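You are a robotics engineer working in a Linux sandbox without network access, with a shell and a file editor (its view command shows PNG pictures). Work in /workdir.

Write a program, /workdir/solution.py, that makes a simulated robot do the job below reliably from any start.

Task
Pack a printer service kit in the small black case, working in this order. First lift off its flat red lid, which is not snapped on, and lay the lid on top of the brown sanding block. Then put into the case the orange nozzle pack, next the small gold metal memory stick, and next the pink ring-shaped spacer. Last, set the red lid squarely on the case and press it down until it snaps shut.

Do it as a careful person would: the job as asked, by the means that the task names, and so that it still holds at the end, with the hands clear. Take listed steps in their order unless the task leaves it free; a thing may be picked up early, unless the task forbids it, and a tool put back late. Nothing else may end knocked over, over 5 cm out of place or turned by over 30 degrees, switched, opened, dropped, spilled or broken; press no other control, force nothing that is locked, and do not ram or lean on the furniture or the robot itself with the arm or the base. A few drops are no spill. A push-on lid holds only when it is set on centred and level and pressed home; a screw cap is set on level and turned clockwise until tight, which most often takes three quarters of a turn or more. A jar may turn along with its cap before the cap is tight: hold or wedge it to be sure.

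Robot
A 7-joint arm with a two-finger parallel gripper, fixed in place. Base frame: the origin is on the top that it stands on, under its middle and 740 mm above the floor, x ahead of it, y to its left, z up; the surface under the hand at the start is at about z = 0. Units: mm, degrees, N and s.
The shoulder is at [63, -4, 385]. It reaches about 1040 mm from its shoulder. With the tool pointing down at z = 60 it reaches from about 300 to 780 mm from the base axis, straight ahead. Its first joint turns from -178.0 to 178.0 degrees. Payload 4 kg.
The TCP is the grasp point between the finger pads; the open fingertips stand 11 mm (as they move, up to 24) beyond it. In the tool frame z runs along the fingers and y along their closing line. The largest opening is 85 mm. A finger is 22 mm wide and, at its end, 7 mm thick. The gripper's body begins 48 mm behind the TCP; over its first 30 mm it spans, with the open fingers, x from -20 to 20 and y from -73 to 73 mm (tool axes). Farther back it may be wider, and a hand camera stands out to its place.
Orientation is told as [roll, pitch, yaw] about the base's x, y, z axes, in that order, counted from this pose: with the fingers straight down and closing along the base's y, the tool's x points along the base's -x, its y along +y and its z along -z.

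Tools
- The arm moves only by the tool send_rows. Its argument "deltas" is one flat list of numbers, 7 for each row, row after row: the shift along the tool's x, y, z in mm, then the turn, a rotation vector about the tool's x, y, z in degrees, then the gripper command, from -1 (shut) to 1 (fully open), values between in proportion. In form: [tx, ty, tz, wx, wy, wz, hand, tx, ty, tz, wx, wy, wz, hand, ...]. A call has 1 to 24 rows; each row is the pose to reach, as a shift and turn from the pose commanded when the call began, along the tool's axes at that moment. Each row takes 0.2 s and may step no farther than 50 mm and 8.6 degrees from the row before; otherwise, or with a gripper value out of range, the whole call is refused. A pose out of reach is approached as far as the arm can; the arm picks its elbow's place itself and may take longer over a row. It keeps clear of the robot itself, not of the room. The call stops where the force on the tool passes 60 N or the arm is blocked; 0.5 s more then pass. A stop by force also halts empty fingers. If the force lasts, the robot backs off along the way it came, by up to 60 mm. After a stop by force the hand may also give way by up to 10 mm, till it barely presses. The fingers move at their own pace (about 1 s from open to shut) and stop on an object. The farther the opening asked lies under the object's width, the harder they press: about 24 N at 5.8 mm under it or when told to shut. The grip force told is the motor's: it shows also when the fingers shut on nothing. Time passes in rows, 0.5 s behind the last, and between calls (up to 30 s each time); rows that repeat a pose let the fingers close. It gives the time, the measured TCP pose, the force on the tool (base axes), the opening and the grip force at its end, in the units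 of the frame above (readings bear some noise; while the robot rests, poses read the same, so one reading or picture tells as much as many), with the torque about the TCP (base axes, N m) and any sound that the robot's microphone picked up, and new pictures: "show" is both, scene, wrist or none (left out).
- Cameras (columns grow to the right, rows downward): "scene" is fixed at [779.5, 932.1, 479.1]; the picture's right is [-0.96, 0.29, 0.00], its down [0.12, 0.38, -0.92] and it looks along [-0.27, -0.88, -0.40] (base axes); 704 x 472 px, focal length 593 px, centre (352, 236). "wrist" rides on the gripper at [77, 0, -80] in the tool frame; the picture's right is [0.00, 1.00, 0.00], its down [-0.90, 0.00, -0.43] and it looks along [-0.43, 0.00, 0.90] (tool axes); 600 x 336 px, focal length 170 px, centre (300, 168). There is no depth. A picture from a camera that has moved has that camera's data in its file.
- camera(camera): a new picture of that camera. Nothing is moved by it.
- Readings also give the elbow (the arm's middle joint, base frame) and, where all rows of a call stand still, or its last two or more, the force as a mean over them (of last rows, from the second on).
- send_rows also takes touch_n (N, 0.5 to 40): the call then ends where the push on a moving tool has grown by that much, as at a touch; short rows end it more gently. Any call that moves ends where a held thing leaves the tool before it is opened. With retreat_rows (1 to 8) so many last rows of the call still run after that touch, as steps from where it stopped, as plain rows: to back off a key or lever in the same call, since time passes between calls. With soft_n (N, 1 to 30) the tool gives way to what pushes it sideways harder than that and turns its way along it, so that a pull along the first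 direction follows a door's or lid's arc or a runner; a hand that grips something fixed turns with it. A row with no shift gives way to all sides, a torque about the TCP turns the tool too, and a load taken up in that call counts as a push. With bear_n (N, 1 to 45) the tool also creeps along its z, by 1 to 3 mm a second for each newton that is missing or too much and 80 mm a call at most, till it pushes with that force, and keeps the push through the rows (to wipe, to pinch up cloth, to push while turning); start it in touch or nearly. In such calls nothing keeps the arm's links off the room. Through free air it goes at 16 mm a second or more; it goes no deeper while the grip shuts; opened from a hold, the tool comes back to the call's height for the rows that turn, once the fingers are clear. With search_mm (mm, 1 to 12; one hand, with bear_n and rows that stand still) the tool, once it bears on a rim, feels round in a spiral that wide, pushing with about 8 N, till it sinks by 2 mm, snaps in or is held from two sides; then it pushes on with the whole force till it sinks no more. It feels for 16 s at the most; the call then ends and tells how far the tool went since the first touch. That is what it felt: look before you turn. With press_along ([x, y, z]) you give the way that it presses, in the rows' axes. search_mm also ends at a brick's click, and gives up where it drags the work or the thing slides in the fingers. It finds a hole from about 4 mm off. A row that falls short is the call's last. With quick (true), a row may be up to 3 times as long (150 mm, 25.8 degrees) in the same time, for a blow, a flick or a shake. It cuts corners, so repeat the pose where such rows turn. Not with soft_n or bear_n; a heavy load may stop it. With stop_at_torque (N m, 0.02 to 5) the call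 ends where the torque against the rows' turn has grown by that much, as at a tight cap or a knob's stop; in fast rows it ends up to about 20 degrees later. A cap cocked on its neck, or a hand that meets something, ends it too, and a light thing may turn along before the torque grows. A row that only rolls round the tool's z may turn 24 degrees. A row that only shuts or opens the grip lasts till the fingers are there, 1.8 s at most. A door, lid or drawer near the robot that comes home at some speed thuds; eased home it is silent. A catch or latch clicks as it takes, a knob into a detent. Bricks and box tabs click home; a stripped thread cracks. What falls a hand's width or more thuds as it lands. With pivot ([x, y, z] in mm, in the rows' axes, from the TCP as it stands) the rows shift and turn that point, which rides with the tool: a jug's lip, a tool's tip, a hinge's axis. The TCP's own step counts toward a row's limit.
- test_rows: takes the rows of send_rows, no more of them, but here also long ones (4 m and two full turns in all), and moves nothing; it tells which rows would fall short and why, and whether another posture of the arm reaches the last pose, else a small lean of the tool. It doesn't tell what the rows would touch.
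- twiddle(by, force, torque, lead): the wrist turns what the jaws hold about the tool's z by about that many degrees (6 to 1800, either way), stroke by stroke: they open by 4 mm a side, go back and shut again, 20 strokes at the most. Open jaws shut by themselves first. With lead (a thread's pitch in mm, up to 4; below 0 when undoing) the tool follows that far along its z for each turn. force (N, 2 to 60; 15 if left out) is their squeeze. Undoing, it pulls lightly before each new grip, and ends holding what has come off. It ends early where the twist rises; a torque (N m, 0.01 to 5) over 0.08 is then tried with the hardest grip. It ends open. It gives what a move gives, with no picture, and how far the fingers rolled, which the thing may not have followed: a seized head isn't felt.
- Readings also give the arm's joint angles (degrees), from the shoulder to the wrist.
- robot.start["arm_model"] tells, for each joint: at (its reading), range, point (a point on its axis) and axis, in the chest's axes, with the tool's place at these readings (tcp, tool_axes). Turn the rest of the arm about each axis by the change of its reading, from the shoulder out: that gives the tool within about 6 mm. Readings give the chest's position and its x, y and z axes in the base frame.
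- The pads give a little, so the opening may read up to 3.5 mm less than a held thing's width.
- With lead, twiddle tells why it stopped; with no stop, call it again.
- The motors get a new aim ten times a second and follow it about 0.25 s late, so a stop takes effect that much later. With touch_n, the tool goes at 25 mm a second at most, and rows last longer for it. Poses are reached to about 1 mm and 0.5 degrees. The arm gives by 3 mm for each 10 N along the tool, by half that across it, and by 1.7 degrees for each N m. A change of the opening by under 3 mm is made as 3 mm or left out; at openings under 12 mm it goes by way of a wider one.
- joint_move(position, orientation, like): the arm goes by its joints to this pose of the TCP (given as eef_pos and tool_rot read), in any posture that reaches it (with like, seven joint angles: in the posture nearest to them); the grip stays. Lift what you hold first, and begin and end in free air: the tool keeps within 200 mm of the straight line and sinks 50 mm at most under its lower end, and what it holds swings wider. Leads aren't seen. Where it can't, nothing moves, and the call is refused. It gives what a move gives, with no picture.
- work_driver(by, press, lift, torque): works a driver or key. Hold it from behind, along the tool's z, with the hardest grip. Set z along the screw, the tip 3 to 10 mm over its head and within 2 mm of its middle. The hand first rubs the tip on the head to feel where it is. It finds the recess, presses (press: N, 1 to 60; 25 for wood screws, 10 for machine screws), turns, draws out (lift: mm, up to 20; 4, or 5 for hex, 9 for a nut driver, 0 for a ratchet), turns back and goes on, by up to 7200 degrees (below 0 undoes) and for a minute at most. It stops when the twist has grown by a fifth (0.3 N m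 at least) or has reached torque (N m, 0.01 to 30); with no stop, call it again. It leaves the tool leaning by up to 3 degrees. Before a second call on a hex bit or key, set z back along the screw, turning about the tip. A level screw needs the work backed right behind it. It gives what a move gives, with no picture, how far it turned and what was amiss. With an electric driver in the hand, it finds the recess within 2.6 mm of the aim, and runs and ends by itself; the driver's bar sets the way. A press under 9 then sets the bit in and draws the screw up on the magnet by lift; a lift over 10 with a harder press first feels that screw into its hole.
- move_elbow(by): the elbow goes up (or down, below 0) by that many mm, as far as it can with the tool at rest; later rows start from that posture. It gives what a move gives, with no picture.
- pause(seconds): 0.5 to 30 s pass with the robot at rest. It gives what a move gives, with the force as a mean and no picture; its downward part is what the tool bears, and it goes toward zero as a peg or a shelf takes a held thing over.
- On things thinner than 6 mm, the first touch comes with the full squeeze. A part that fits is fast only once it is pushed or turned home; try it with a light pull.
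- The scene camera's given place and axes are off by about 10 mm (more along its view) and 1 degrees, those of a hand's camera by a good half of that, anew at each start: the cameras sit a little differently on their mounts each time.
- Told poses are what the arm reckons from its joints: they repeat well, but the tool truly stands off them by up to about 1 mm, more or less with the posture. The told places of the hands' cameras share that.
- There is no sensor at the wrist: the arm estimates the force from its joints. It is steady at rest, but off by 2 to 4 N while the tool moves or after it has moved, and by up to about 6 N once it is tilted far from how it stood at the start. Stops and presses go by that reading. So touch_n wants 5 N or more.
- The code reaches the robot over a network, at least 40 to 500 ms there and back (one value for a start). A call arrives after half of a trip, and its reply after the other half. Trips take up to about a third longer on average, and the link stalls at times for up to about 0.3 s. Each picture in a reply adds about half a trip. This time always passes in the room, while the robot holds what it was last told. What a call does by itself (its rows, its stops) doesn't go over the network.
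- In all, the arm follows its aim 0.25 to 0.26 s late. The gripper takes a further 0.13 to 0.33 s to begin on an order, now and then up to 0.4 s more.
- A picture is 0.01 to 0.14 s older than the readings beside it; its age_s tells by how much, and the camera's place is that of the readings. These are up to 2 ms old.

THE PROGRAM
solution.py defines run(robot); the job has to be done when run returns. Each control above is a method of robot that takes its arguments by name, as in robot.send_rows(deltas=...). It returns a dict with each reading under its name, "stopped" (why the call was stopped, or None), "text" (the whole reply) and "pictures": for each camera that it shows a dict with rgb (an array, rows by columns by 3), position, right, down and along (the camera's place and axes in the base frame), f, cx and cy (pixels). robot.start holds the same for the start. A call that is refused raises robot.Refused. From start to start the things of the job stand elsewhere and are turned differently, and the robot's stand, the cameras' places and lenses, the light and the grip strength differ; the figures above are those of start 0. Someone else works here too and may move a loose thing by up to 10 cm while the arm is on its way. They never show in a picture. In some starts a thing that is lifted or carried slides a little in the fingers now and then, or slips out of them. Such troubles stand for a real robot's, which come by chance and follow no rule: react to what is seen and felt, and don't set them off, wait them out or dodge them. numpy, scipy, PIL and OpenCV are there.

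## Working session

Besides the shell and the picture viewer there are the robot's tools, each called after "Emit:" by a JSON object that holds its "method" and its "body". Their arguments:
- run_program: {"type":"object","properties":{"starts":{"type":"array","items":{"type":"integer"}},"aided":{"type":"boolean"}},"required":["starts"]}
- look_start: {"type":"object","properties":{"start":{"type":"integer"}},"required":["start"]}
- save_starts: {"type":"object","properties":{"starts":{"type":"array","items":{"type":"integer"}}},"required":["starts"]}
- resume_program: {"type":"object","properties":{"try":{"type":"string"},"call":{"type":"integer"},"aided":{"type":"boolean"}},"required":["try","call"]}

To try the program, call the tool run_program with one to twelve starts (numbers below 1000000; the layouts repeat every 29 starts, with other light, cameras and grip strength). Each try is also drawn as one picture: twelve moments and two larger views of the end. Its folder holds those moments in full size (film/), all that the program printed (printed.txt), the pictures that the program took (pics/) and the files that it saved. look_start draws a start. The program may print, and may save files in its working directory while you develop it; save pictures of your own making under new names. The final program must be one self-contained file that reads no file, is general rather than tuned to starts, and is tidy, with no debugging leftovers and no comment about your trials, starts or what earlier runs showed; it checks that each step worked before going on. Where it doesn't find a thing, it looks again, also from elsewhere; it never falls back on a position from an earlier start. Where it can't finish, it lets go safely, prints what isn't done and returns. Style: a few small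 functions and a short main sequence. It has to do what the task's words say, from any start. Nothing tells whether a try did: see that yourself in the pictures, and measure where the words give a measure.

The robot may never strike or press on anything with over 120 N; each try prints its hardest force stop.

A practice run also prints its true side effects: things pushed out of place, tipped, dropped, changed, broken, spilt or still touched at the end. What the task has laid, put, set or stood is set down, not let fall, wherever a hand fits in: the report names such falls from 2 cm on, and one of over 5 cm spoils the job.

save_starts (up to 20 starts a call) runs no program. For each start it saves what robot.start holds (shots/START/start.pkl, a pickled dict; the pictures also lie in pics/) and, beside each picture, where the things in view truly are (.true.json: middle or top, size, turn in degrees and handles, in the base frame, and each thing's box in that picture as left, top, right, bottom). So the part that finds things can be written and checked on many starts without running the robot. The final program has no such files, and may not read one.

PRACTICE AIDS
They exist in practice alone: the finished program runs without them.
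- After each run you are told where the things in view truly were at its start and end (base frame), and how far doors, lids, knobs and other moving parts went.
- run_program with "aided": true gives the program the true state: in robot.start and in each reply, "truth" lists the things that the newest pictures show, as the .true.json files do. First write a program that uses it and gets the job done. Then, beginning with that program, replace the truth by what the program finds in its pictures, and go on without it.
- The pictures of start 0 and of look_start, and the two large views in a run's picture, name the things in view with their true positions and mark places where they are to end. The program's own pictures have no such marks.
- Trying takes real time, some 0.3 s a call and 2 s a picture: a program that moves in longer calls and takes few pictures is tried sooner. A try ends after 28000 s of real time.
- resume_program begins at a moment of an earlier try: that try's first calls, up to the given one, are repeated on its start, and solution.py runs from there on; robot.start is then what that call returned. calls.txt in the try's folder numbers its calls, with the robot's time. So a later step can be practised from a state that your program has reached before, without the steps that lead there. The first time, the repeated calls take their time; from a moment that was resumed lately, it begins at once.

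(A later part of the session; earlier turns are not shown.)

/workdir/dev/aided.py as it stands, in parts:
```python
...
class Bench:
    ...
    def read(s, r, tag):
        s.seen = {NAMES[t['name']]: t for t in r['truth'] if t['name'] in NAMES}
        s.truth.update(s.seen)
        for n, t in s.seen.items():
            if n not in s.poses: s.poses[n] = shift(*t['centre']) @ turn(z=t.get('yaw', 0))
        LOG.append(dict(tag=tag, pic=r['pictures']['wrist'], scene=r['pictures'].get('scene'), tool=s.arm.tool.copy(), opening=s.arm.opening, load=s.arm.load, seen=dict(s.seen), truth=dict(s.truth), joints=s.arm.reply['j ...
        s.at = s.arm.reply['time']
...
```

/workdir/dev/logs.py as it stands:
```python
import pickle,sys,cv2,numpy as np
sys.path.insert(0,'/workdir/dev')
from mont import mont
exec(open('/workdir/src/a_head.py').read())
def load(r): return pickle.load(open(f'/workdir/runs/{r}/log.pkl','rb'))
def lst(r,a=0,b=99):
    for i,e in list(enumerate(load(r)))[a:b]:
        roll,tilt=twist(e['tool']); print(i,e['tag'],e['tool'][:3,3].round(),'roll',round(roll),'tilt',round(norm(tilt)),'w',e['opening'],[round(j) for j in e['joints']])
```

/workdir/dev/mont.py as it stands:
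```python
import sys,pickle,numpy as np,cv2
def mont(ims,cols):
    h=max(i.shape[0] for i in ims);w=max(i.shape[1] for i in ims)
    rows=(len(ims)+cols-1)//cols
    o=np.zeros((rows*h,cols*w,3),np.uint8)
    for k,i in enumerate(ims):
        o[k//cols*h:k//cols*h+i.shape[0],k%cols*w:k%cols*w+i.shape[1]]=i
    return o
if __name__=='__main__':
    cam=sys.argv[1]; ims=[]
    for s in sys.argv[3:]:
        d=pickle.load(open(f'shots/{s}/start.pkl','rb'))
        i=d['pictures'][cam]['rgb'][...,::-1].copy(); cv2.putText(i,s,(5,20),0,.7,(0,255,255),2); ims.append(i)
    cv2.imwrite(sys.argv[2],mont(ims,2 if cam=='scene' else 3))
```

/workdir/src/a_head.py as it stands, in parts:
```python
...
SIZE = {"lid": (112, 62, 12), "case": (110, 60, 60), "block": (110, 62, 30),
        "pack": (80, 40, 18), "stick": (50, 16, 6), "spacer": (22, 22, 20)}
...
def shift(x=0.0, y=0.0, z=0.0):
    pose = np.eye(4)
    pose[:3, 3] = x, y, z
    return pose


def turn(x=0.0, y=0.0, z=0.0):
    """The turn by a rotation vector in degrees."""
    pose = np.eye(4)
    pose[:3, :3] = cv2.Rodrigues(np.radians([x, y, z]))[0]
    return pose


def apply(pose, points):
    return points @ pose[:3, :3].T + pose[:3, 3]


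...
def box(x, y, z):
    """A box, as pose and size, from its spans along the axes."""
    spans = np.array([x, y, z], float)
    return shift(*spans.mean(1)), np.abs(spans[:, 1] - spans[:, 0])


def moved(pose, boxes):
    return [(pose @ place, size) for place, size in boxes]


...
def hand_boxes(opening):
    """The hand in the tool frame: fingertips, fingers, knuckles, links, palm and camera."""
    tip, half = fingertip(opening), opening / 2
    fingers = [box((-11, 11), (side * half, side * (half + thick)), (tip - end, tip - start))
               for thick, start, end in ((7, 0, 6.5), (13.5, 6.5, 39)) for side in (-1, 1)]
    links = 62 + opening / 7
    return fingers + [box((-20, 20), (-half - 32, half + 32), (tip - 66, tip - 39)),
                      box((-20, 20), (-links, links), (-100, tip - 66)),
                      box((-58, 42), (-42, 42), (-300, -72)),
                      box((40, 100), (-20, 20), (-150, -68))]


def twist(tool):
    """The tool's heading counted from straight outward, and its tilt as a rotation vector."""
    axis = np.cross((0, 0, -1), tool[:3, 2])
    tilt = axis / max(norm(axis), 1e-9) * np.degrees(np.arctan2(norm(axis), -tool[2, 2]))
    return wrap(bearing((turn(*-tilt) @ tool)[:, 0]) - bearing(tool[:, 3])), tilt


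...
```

View /tmp/a.png

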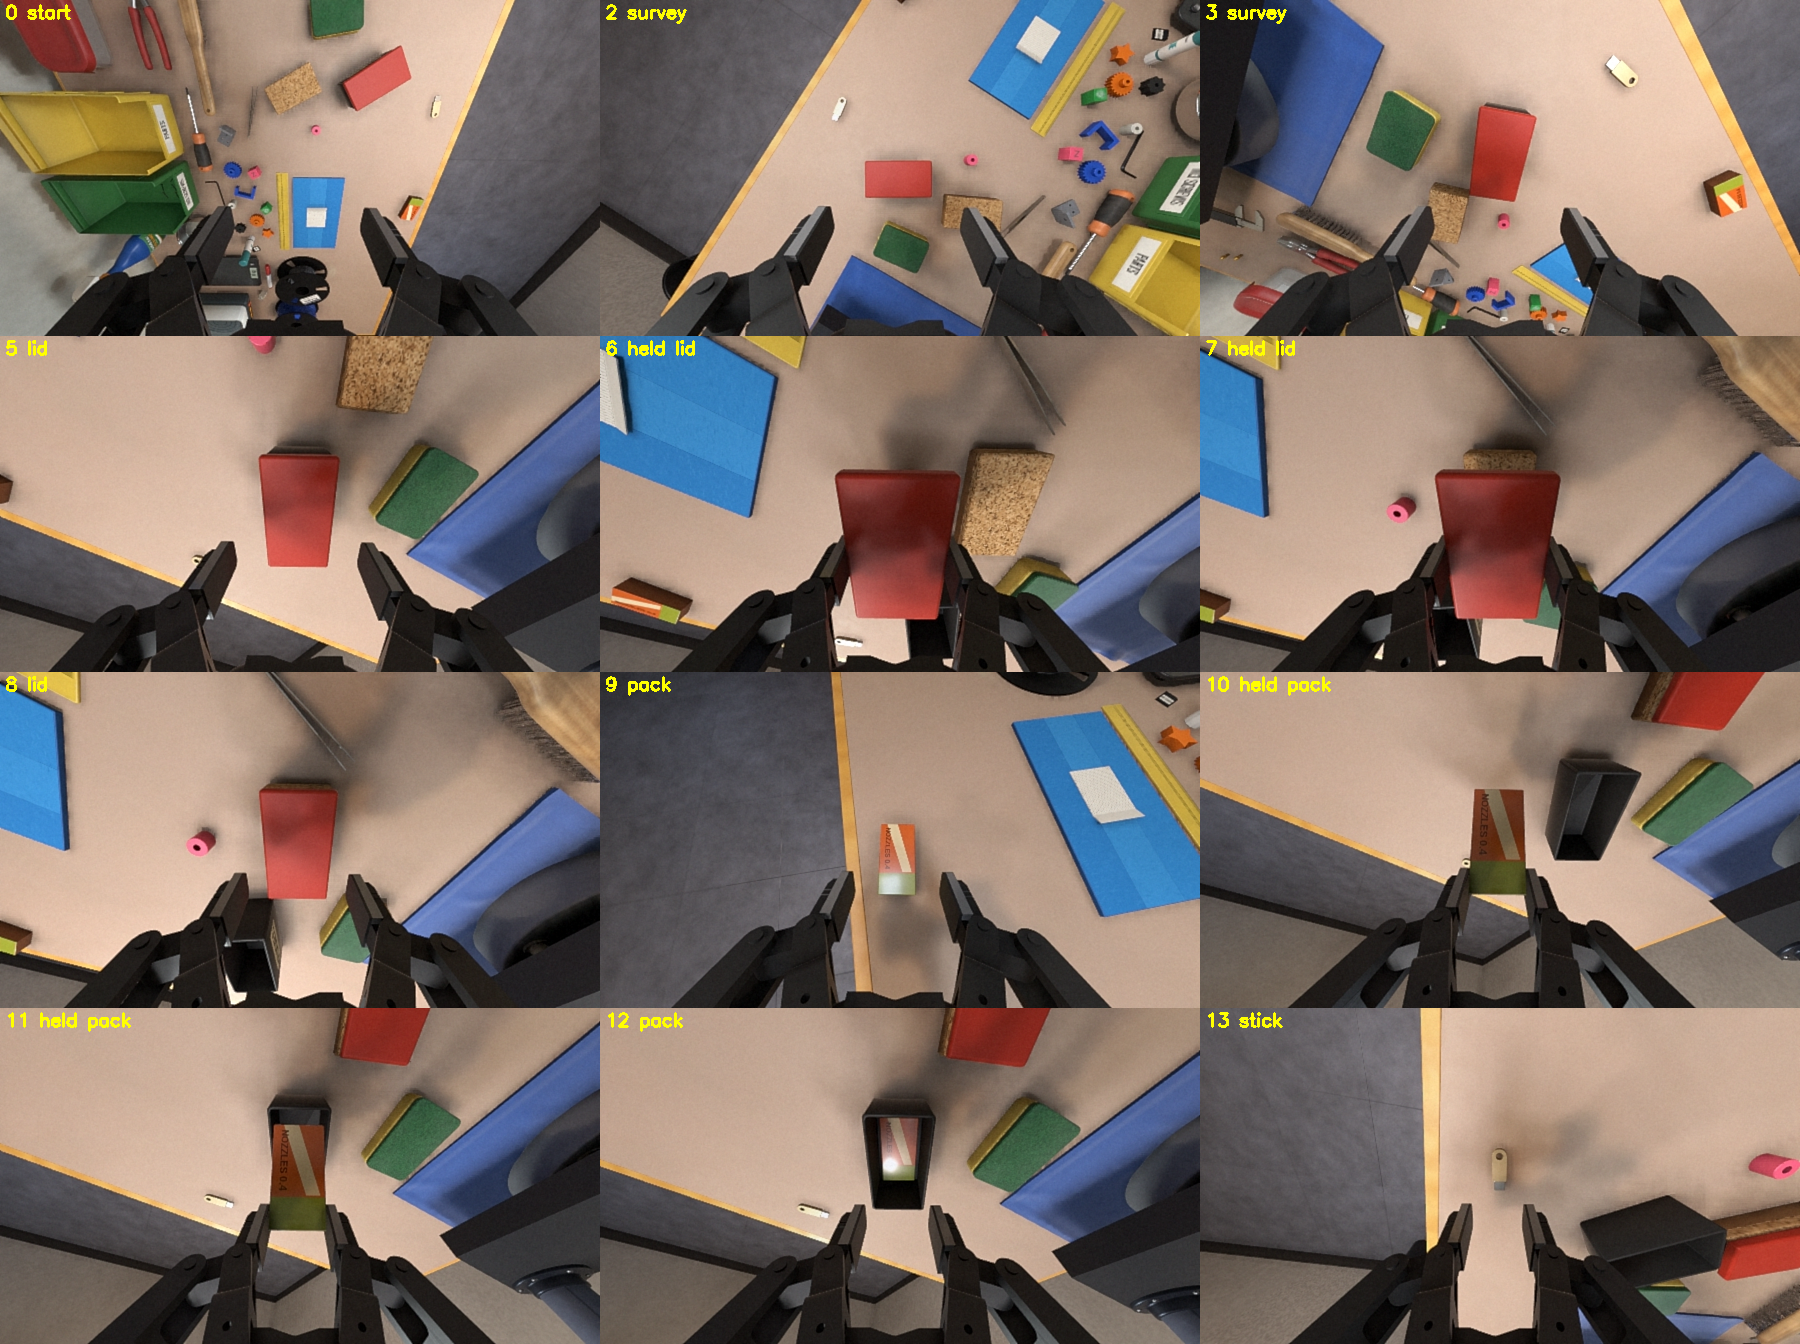

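View /tmp/b.png

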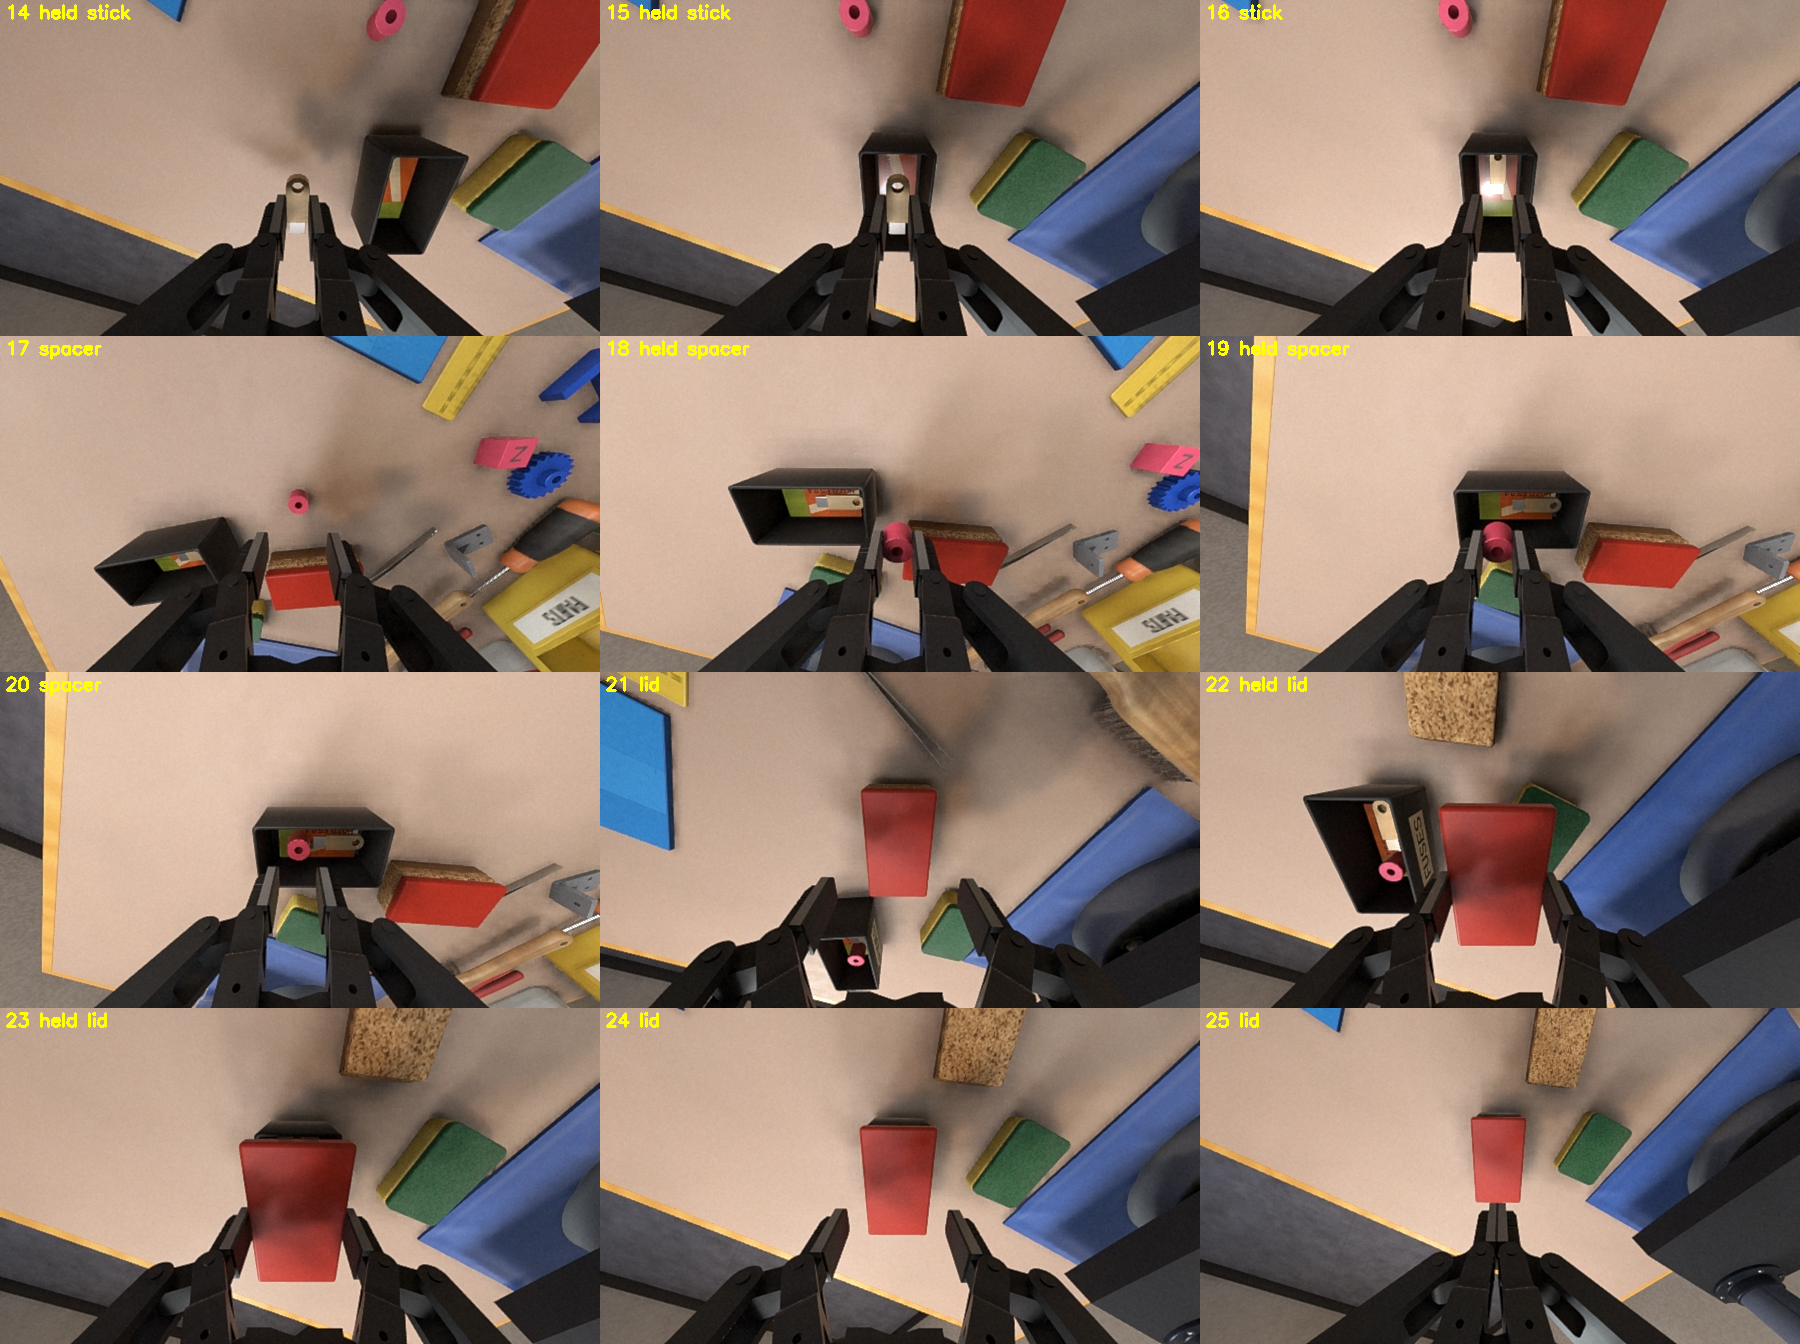

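```bash
cd /workdir; python3 - <<'E'
import pickle,json,numpy as np
exec(open('src/a_head.py').read())
d=pickle.load(open('shots/0/start.pkl','rb')); print(d.keys()); print(d['arm_model'])
for s in range(0,29):
    d=pickle.load(open(f'shots/{s}/start.pkl','rb'))
    m=d['arm_model']; js=m['joints'] if 'joints' in m else m
    sc=d['pictures']['scene']; w=d['pictures']['wrist']
    print(s,np.round(d['eef_pos']),np.round(d['tool_rot']),np.round(d['chest position']),np.round(d['joint angles']),np.round(sc['position']),round(sc['f']),round(w['f']))
E
```

```text
dict_keys(['stopped', 'text', 'time', 'eef_pos', 'tool_rot', 'ft_force', 'torque', 'grip_width', 'grasp_force', 'joint angles', 'elbow', 'chest position', 'chest axes', 'pictures', 'arm_model'])
{'at': [36.04, 30.6, -11.03, 83.36, 6.05, 66.66, 131.96], 'range': [[-175.0, 175.0], [-126.0, 126.0], [-175.0, 175.0], [2.0, 145.0], [-175.0, 175.0], [-117.0, 117.0], [-175.0, 175.0]], 'point': [[60.0, 0.0, -128.3], [63.2, -4.3, 0.0], [153.5, 53.5, 181.1], [235.6, 121.0, 362.8], [359.1, 267.6, 280.7], [424.0, 339.9, 238.7], [423.7, 340.1, 71.3]], 'axis': [[0.0, 0.0, 1.0], [-0.5884, 0.8086, 0.0], [-0.4116, -0.2995, -0.8607], [-0.7107, 0.6967, 0.0974], [-0.6143, -0.6821, 0.3967], [-0.7429, 0.6694, 0.0007], [0.001, 0.0, 1.0]], 'slides': [False, False, False, False, False, False, False], 'tcp': [423.6, 340.1, -70.8], 'tool_axes': [[-1.0, 0.0012, 0.001], [0.0012, 1.0, 0.0], [-0.001, 0.0, -1.0]]}
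0 [424. 340. 314.] [ 0.  0. -0.] [ -0.  -0. 385.] [ 36.  31. -11.  83.   6.  67. 132.] [780. 932. 479.] 593 170
1 [453.  83. 353.] [ 0. -0. -0.] [  0.  -0. 385.] [-34.  32. -70.  97.  31.  74. 137.] [-322.  470.  501.] 648 170
2 [433. 238. 294.] [0. 0. 0.] [  0.  -0. 385.] [ 15.  27. -25.  96.  13.  60. 136.] [-365.  384.  322.] 610 170
3 [438.  88. 381.] [ 0.  0. -0.] [  0.   0. 385.] [-35.  27. -71.  96.  26.  76. 140.] [ 810. -712.  404.] 619 170
4 [450. 100. 382.] [ 0. -0.  0.] [ -0.   0. 385.] [-22.  21. -49.  93.  16.  73. 149.] [1018.  501.  356.] 648 170
5 [487.  32. 321.] [ 0.  0. -0.] [ -0.  -0. 385.] [-38.  38. -69.  95.  37.  73. 141.] [-52. 840. 439.] 648 170
6 [553. -15. 336.] [ 0. -0.  0.] [  0.  -0. 385.] [-36.  43. -65.  81.  39.  80. 150.] [ 61. 886. 445.] 565 170
7 [426. 307. 381.] [0. 0. 0.] [ -0.  -0. 385.] [ 34.  25.  -8.  80.   4.  76. 137.] [-25. 844. 495.] 564 170
8 [  66. -455.  358.] [-0.  0.  0.] [ -0.  -0. 385.] [-87.  22.   4.  88.  -2.  70. -89.] [1009. -589.  514.] 573 170
9 [ 466. -128.  333.] [ 0. -0.  0.] [  0.   0. 385.] [  21.   26.   56.   98.  -24.   69. -138.] [-188.  566.  532.] 648 170
10 [478. -17. 327.] [ 0. -0.  0.] [  0.   0. 385.] [-47.  40. -76.  97.  40.  76. 144.] [1130.  286.  375.] 638 170
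11 [292. 355. 342.] [0. 0. 0.] [  0.   0. 385.] [ 53.  19.  -5.  95.   2.  66. 122.] [-186.  678.  374.] 648 170
12 [ 534. -100.  319.] [0. 0. 0.] [ -0.   0. 385.] [  19.   34.   51.   87.  -27.   72. -144.] [866. 897. 491.] 536 170
13 [539. -71. 360.] [0. 0. 0.] [  0.   0. 385.] [  21.   31.   49.   83.  -23.   77. -151.] [-194.  713.  409.] 648 170
14 [461. 290. 328.] [ 0. -0. -0.] [ -0.  -0. 385.] [ 28.  30. -12.  83.   7.  68. 139.] [1123.   60.  366.] 648 170
15 [208. 382. 315.] [ 0. -0. -0.] [ -0.  -0. 385.] [ 65.  19.  -4. 101.   2.  60. 109.] [357. 943. 371.] 593 170
16 [346. 261. 274.] [-0.  0.  0.] [  0.  -0. 385.] [ 35.  20.  -9. 109.   4.  51. 134.] [1474.  157.  521.] 648 170
17 [186. 438. 346.] [ 0.  0. -0.] [ -0.  -0. 385.] [ 72.  23.  -3.  89.   2.  68. 105.] [1001.  164.  466.] 551 170
18 [475. 211. 380.] [0. 0. 0.] [  0.  -0. 385.] [  4.  27. -37.  82.  16.  76. 139.] [1154.   43.  499.] 648 170
19 [358. 268. 291.] [ 0. -0.  0.] [  0.  -0. 385.] [ 34.  20. -11. 105.   4.  55. 134.] [-152.  804.  346.] 648 170
20 [280. 353. 279.] [0. 0. 0.] [  0.   0. 385.] [ 52.  23.  -9. 103.   4.  54. 118.] [1047.   81.  314.] 600 170
21 [326. 272. 314.] [ 0.  0. -0.] [  0.  -0. 385.] [ 40.  16.  -7. 106.   2.  58. 132.] [-97. 897. 543.] 648 170
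22 [532. -81. 329.] [0. 0. 0.] [  0.   0. 385.] [  22.   33.   52.   87.  -27.   73. -146.] [173. 710. 492.] 533 170
23 [507. 210. 329.] [0. 0. 0.] [ -0.   0. 385.] [  4.  33. -35.  82.  19.  71. 139.] [-52. 894. 534.] 631 170
24 [215. 407. 330.] [ 0.  0. -0.] [  0.  -0. 385.] [ 64.  22.  -7.  94.   3.  64. 108.] [976. 734. 445.] 540 170
25 [ 321. -439.  308.] [0. 0. 0.] [  0.   0. 385.] [ -57.   32.    4.   82.   -2.   67. -119.] [  399. -1096.   432.] 613 170
26 [486.  84. 364.] [ 0. -0.  0.] [  0.   0. 385.] [-21.  27. -49.  90.  21.  73. 150.] [ 680. 1043.  390.] 602 170
27 [537.  85. 339.] [ 0. -0.  0.] [ -0.   0. 385.] [-22.  38. -56.  83.  32.  76. 144.] [ 77. 946. 443.] 613 170
28 [429. 164. 363.] [ 0. -0.  0.] [ -0.  -0. 385.] [ -7.  20. -42.  95.  15.  70. 142.] [-266.  740.  371.] 613 170
```

```bash
mkdir -p /workdir/src && cd /workdir && cat > dev/see0.py <<'E'
ROUND = {"lid": 3, "case": 3, "block": 3, "pack": 0.5, "stick": 6, "spacer": 11}
def shape(name, size=None, r=None, bevel=0):
    (length, width, height), radius = size if size is not None else SIZE[name], ROUND[name] if r is None else r
    angles = np.radians(np.arange(0, 360, 15) + 7.5)
    ring = np.c_[np.cos(angles), np.sin(angles)]
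    core = np.sign(ring) * (length / 2 - radius, width / 2 - radius)
    out = [np.c_[core + radius * ring, np.full(24, z * (height / 2 - bevel))] for z in (-1, 1)]
    if bevel: out += [np.c_[core + (radius - bevel) * ring, np.full(24, z * height / 2)] for z in (-1, 1)]
    return np.vstack(out)
def cam_pose(p):
    c = shift(*p['position']); c[:3, :3] = np.array([p['right'], p['down'], p['along']]).T
    u, _, vt = np.linalg.svd(c[:3, :3]); c[:3, :3] = u @ vt
    return c
def sample(image, pixels):
    flat = pixels.reshape(-1, pixels.shape[-2], 2).astype(np.float32)
    return cv2.remap(image, flat, None, cv2.INTER_LINEAR).reshape(pixels.shape[:-1] + image.shape[2:])
class View:
    def __init__(self, picture, camera, boxes=()):
        self.camera, self.f, self.centre = camera, picture["f"], np.array([picture["cx"], picture["cy"]]) - 0.5
        self.rgb = rgb = picture["rgb"].astype(np.float32)
        self.boxes = list(boxes)
        soft = cv2.GaussianBlur(rgb, (0, 0), 0.6)
        g = (cv2.Scharr(soft, -1, 1, 0) + 1j * cv2.Scharr(soft, -1, 0, 1)) / 32
        z = (g * g).sum(2) / (cv2.blur(soft, (5, 5)).mean(2) + 40) ** 2
        self.edges = np.dstack([z.real, z.imag]).astype(np.float32)
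    def project(self, points, camera=None):
        local = apply(inv(self.camera if camera is None else camera), points)
        return self.centre + self.f * local[..., :2] / np.maximum(local[..., 2:], 1)
    def sees(self, points, boxes=()):
        px = self.project(points)
        ok = ((px > 3) & (px < 2 * self.centre - 3)).all(1) & (apply(inv(self.camera), points)[:, 2] > 10)
        for pose, size in self.boxes + list(boxes):
            eye, ends = apply(inv(pose), self.camera[:3, 3]), apply(inv(pose), points)
            t = (np.array([-size, size])[:, None] / 2 - eye) / (ends - eye + 1e-9)
            ok &= ~(np.maximum(t.min(0).max(1), 0) < np.minimum(t.max(0).min(1), 1))
        return ok
    def outline(self, points, pose, count=60):
        px = self.project(apply(pose, points))
        order = cv2.convexHull(px.astype(np.float32), returnPoints=False)[:, 0]
        after = np.roll(order, -1)
        side = px[after] - px[order]
        ends = np.cumsum(norm(side, axis=1))
        at = (np.arange(count) + 0.5) / count * ends[-1]
        k = np.searchsorted(ends, at)
        back = ((ends[k] - at) / norm(side[k], axis=1))[:, None]
        return points[after[k]] * (1 - back) + points[order[k]] * back, side[k, ::-1] * (1, -1) / norm(side[k], axis=1)[:, None]
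    def across(self, pixels, normals):
        z = sample(self.edges, pixels)
        return z[..., 0] * (normals[:, 0] ** 2 - normals[:, 1] ** 2) + z[..., 1] * 2 * normals[:, 0] * normals[:, 1]
    def match(self, points, pose, reach, boxes=(), count=60):
        pts, n = self.outline(points, pose, count)
        ok = self.sees(apply(pose, pts), boxes); pts, n = pts[ok], n[ok]
        if not len(pts): return pts, n, np.zeros(0), np.zeros(0)
        px = self.project(apply(pose, pts))
        offs = np.arange(-reach - 1, reach + 1.1, 0.5)
        s = np.sqrt(np.maximum(self.across(px + offs[:, None, None] * n, n), 0))
        peak = np.zeros_like(s); peak[2:-2] = s[2:-2] * (s[2:-2] >= s[1:-3]) * (s[2:-2] >= s[3:-1])
        k = (peak * np.exp(-(offs[:, None] / reach) ** 2)).argmax(0).clip(2, len(offs) - 3); i = np.arange(len(pts))
        a, b, c = s[k - 2, i], s[k, i], s[k + 2, i]
        off = offs[k] + np.clip((c - a) / (2 * np.maximum(2 * b - a - c, 1e-6)), -0.5, 0.5)
        return pts, n, (px * n).sum(1) + off, peak[k, i] / (peak[k, i] + 0.05)
def nudge(v): return shift(*v[:3]) @ turn(*v[3:6])
def grown(boxes, d): return [(p, s + 2 * d) for p, s in boxes]
E
cat > dev/ba0.py <<'E'
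import sys; sys.path.insert(0,'dev')
from logs import *
exec(open('dev/see0.py').read())
RUNS=['007_start25']+[f'008_start{s}' for s in (1,2,3,4,5,8,9,12,17,19,22,24)]
def tpose(t): return shift(*t['centre'])@turn(z=t.get('yaw',0))
def mkview(e):
    return View(e['pic'],cam_pose(e['pic']),grown(moved(e['tool'],hand_boxes(e['opening'])[:6]),2))
def ba(views,pose,pts,reaches=(8,5,3,2,2)):
    x=np.zeros(10); nom=[v.camera for v in views]
    P=lambda x: pose@shift(x[6],x[7],x[9])@turn(z=x[8])
    for reach in reaches:
        for v,c in zip(views,nom): v.camera=c@nudge(x)
        M=[v.match(pts,P(x),reach) for v in views]
        def res(x):
            return np.concatenate([w*((v.project(apply(P(x),p),c@nudge(x))*n).sum(1)-d) for v,c,(p,n,d,w) in zip(views,nom,M)]+[0.3*x/np.array([5,5,5,.7,.7,.7,20,20,20,.5])])
        r=least_squares(res,x,loss='soft_l1',f_scale=0.3); x=r.x
    for v,c in zip(views,nom): v.camera=c@nudge(x)
    return x,P(x),r.fun[:-10]
if __name__=='__main__':
  for run in RUNS:
    L=load(run); E=[e for e in L[1:6] if e['tag'] in('survey','lid') and 'lid' in e['seen']]
    V=[mkview(e) for e in E]; pose=tpose(E[0]['truth']['lid'])
    x,P,r=ba(V,pose,shape('lid'))
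    print(run,len(V),x.round(2),'rms',r.std().round(2),np.median(abs(r)).round(2))
E
python3 dev/ba0.py
```

```text
007_start25 5 [ 0.43  1.05 -9.47 -0.06  0.02 -0.07  0.25 -0.74 -0.06 -0.2 ] rms 0.3 0.15
008_start1 5 [ 0.6  -2.65  0.33 -0.05  0.33 -0.78 -0.57  0.6   0.02 -1.9 ] rms 0.3 0.12
008_start2 5 [ 0.01 -2.69  4.5   0.22  0.4  -0.31 -0.38 -0.17 -0.28 -1.76] rms 0.33 0.14
008_start3 5 [-5.14 -6.93 -8.59  0.58  0.78 -0.04 -0.3  -0.34 -0.2  -1.12] rms 0.53 0.17
008_start4 5 [ 2.1  -4.1   2.51 -1.1   0.41 -0.49 -0.77  0.88  0.06 -3.57] rms 0.37 0.13
008_start5 5 [-7.08 -3.28  2.2  -0.03  0.2   0.45 -1.25 -0.42 -0.1  -3.23] rms 0.4 0.17
008_start8 5 [-0.85  0.66  2.12 -0.07  0.31 -0.64 -0.59  0.07  0.08 -2.68] rms 0.3 0.12
008_start9 5 [ -5.02 -11.73  -1.13  -1.24  -0.09   0.64   0.72  -0.52  -0.21  -3.6 ] rms 0.34 0.1
008_start12 5 [-1.68  2.96 11.68 -0.12 -0.07 -0.24  0.4   0.15  0.23 -2.03] rms 0.4 0.18
008_start17 5 [  4.43  -2.36 -10.96   0.19  -0.16  -0.31  -0.33   0.05  -0.23  -2.07] rms 0.42 0.23
008_start19 5 [ 4.7   6.4   6.51  0.26  0.09 -0.58 -0.69 -0.74  0.41 -4.64] rms 0.29 0.11
008_start22 5 [ 5.74  4.   -9.13  0.23 -0.21  0.74  0.4   0.24  0.16 -0.98] rms 0.41 0.18
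008_start24 5 [-0.57 -6.03  2.56 -0.41  0.03  0.31  0.08  0.56 -0.32 -4.09] rms 0.51 0.19
```

```bash
cd /workdir && cat > dev/ba1.py <<'E'
import sys; sys.path.insert(0,'dev')
from ba0 import *
def draw(v,pts,pose,pad=15,zoom=6,boxes=(),reach=2):
    px=v.project(apply(pose,pts)); lo=np.maximum(px.min(0)-pad,0).astype(int); hi=np.minimum(px.max(0)+pad,[599,335]).astype(int)
    im=cv2.resize(v.rgb[lo[1]:hi[1],lo[0]:hi[0],::-1].astype(np.uint8),None,fx=zoom,fy=zoom,interpolation=cv2.INTER_CUBIC)
    p,n,d,w=v.match(pts,pose,reach,boxes); q=v.project(apply(pose,p))
    for a,m,dd in zip(q,n,d):
        b=a+m*(dd-a@m)
        cv2.circle(im,tuple(((a-lo+.5)*zoom).astype(int)),1,(0,255,0),-1); cv2.circle(im,tuple(((b-lo+.5)*zoom).astype(int)),1,(255,255,0),-1)
    return im
if __name__=='__main__':
    L=load('008_start19'); E=[e for e in L[1:6] if e['tag'] in('survey','lid') and 'lid' in e['seen']]
    V=[mkview(e) for e in E]; pose=tpose(E[0]['truth']['lid'])
    x,P,r=ba(V,pose,shape('lid'))
    cv2.imwrite('/tmp/a.png',mont([draw(v,shape('lid'),P) for v in V[1:]],2))
E
python3 dev/ba1.py
```

```text
(no output)
```

View /tmp/a.png

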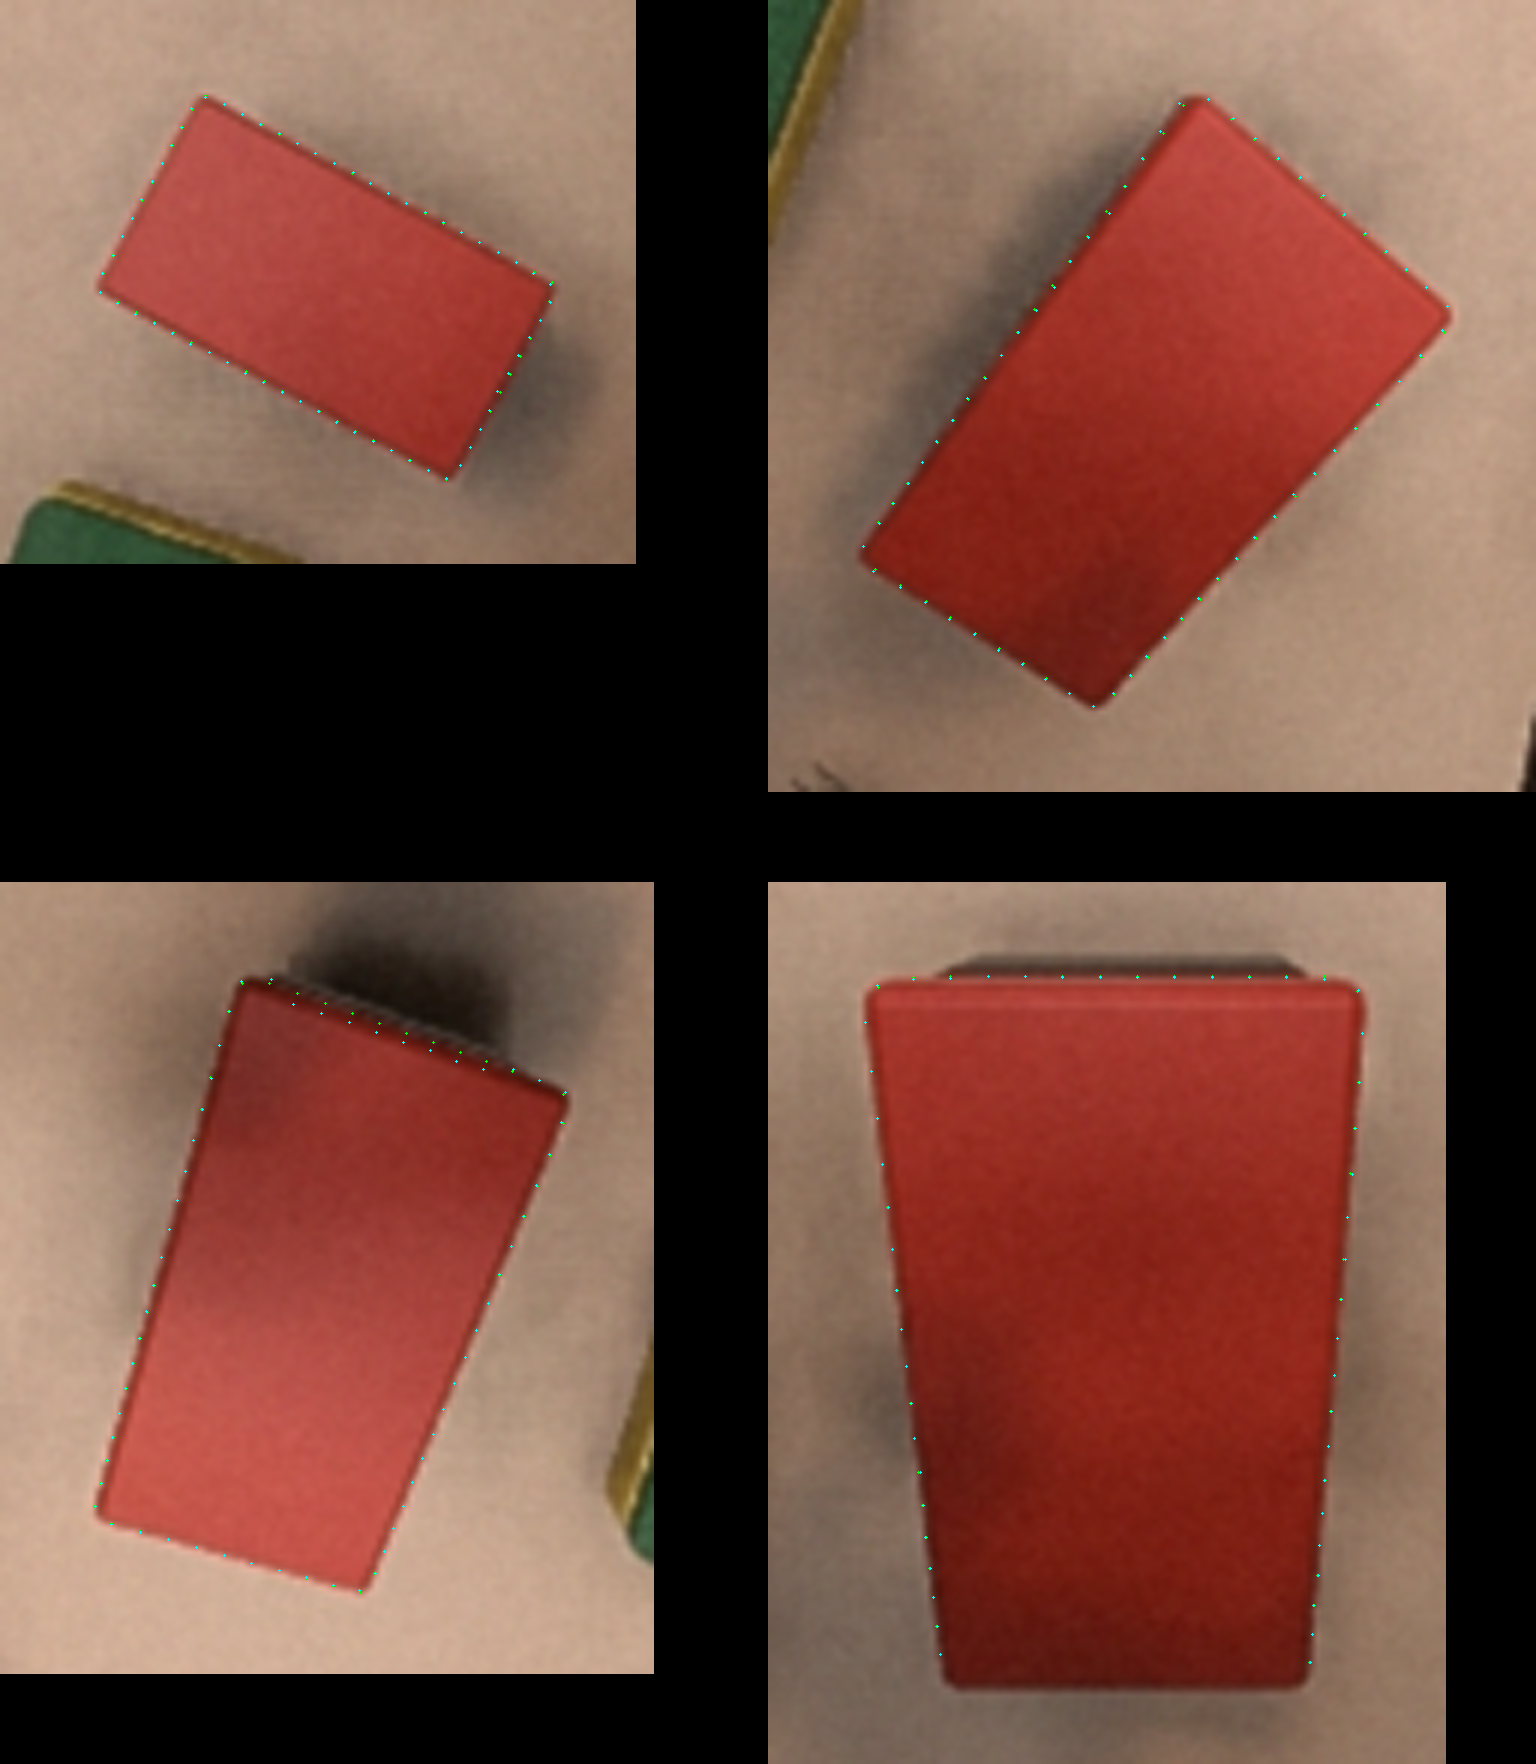

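```bash
cd /workdir && python3 - <<'E'
import re
s=open('dev/see0.py').read()
s=s.replace("(cv2.blur(soft, (5, 5)).mean(2) + 40) ** 2","(cv2.GaussianBlur(rgb, (0, 0), 8).mean(2) + 40) ** 2")
open('dev/see0.py','w').write(s)
s=open('src/a_head.py').read()
old=s[s.index('    fingers = [box((-11, 11)'):s.index('def twist')]
new='''    fingers = [box((-wide, wide), (side * half, side * (half + thick)), (tip - end, tip - start))
               for wide, thick, start, end in ((11, 7, 0, 6.5), (11, 13.5, 6.5, 39), (20, 32, 39, 66)) for side in (-1, 1)]
    links = 62 + opening / 7
    return fingers + [box((-20, 20), (-links, links), (-100, tip - 66)),
                      box((-58, 42), (-42, 42), (-300, -72)),
                      box((40, 100), (-20, 20), (-150, -68))]


'''
open('src/a_head.py','w').write(s.replace(old,new))
E
sed -i 's/hand_boxes(e\[.opening.\])\[:6\]/hand_boxes(e["opening"])[:7]/' dev/ba0.py
cat > dev/ba2.py <<'E'
import sys; sys.path.insert(0,'dev')
from ba0 import *
D=[]
for run in RUNS:
    L=load(run); E=[e for e in L[1:6] if e['tag'] in('survey','lid') and 'lid' in e['seen']]
    D.append((E,tpose(E[0]['truth']['lid'])))
def rounded(size,r,rv):
    l,w,h=size; ang=np.radians(np.arange(0,360,15)+7.5); ring=np.c_[np.cos(ang),np.sin(ang)]; core=np.sign(ring)*(l/2-rv,w/2-rv)
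    return np.vstack([np.c_[core+(rv-r+r*np.cos(a))*ring,np.full(24,z*(h/2-r+r*np.sin(a)))] for z in(-1,1) for a in np.radians([0,30,60,90])])
for size,r,rv in (((112,62,12),0,3),((112,62,12),1,3),((112,62,12),2,3),((112,62,12),3,3),((112,62,12),1.5,1.6),((111,61,12),0,3)):
    o=[]
    for E,pose in D:
        V=[mkview(e) for e in E]
        x,P,res=ba(V,pose,rounded(size,r,rv)); o.append([*x[6:],res.std(),np.median(abs(res))])
    o=np.array(o); print(size,r,rv,o.mean(0).round(2),o.std(0).round(2))
E
python3 dev/ba2.py
```

```text
(112, 62, 12) 0 3 [-0.25 -0.03  0.01 -2.22  0.38  0.15] [0.56 0.5  0.23 1.24 0.07 0.04]
(112, 62, 12) 1 3 [-0.27 -0.02  0.03 -1.79  0.35  0.13] [0.55 0.49 0.18 0.95 0.09 0.02]
(112, 62, 12) 2 3 [-0.3  -0.02  0.07 -1.27  0.31  0.12] [0.54 0.5  0.16 0.72 0.09 0.02]
(112, 62, 12) 3 3 [-0.31 -0.03  0.06 -0.74  0.3   0.11] [0.52 0.49 0.17 0.45 0.08 0.02]
(112, 62, 12) 1.5 1.6 [-0.31 -0.02  0.03 -1.51  0.33  0.14] [0.55 0.49 0.17 0.92 0.07 0.03]
(111, 61, 12) 0 3 [-0.26 -0.05  0.06 -2.04  0.35  0.13] [0.58 0.49 0.23 1.07 0.08 0.03]
```

```bash
cd /workdir && sed -i 's/^for size,r,rv in .*/for size,r,rv in (((112,62,12),3.5,3.5),((112,62,12),4,4),((112,62,12),5,5),((112,62,12),4,3.1)):/' dev/ba2.py && python3 dev/ba2.py; cat > dev/v1.py <<'E'
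import sys; sys.path.insert(0,'dev')
from ba1 import *
def crop(e,name,pad=8,S=220):
    v=mkview(e); pts=shape(name); pose=tpose(e['truth'][name])
    px=v.project(apply(pose,pts)); c=px.mean(0); r=max(np.ptp(px,axis=0))/2+pad+6
    M=np.array([[S/2/r,0,S/2-c[0]*S/2/r],[0,S/2/r,S/2-c[1]*S/2/r]])
    return cv2.warpAffine(e['pic']['rgb'][...,::-1].copy(),M,(S,S),flags=cv2.INTER_CUBIC)
ims=[]
for name in ('stick','spacer','pack'):
    for run in RUNS:
        L=load(run); E=[e for e in L if e['tag']==name]
        if E: ims.append(crop(E[0],name))
    while len(ims)%7: ims.append(ims[0]*0)
cv2.imwrite('/tmp/a.png',mont(ims,7))
E
python3 dev/v1.py
```

```text
(112, 62, 12) 3.5 3.5 [-0.31 -0.02  0.06 -0.48  0.29  0.1 ] [0.51 0.49 0.2  0.33 0.07 0.01]
(112, 62, 12) 4 4 [-0.32 -0.02  0.06 -0.27  0.29  0.12] [0.5  0.5  0.24 0.28 0.05 0.01]
(112, 62, 12) 5 5 [-0.33 -0.03  0.05  0.16  0.33  0.14] [0.49 0.51 0.3  0.39 0.05 0.03]
(112, 62, 12) 4 3.1 [-0.33 -0.03  0.05 -0.29  0.29  0.12] [0.5  0.5  0.2  0.28 0.05 0.02]
```

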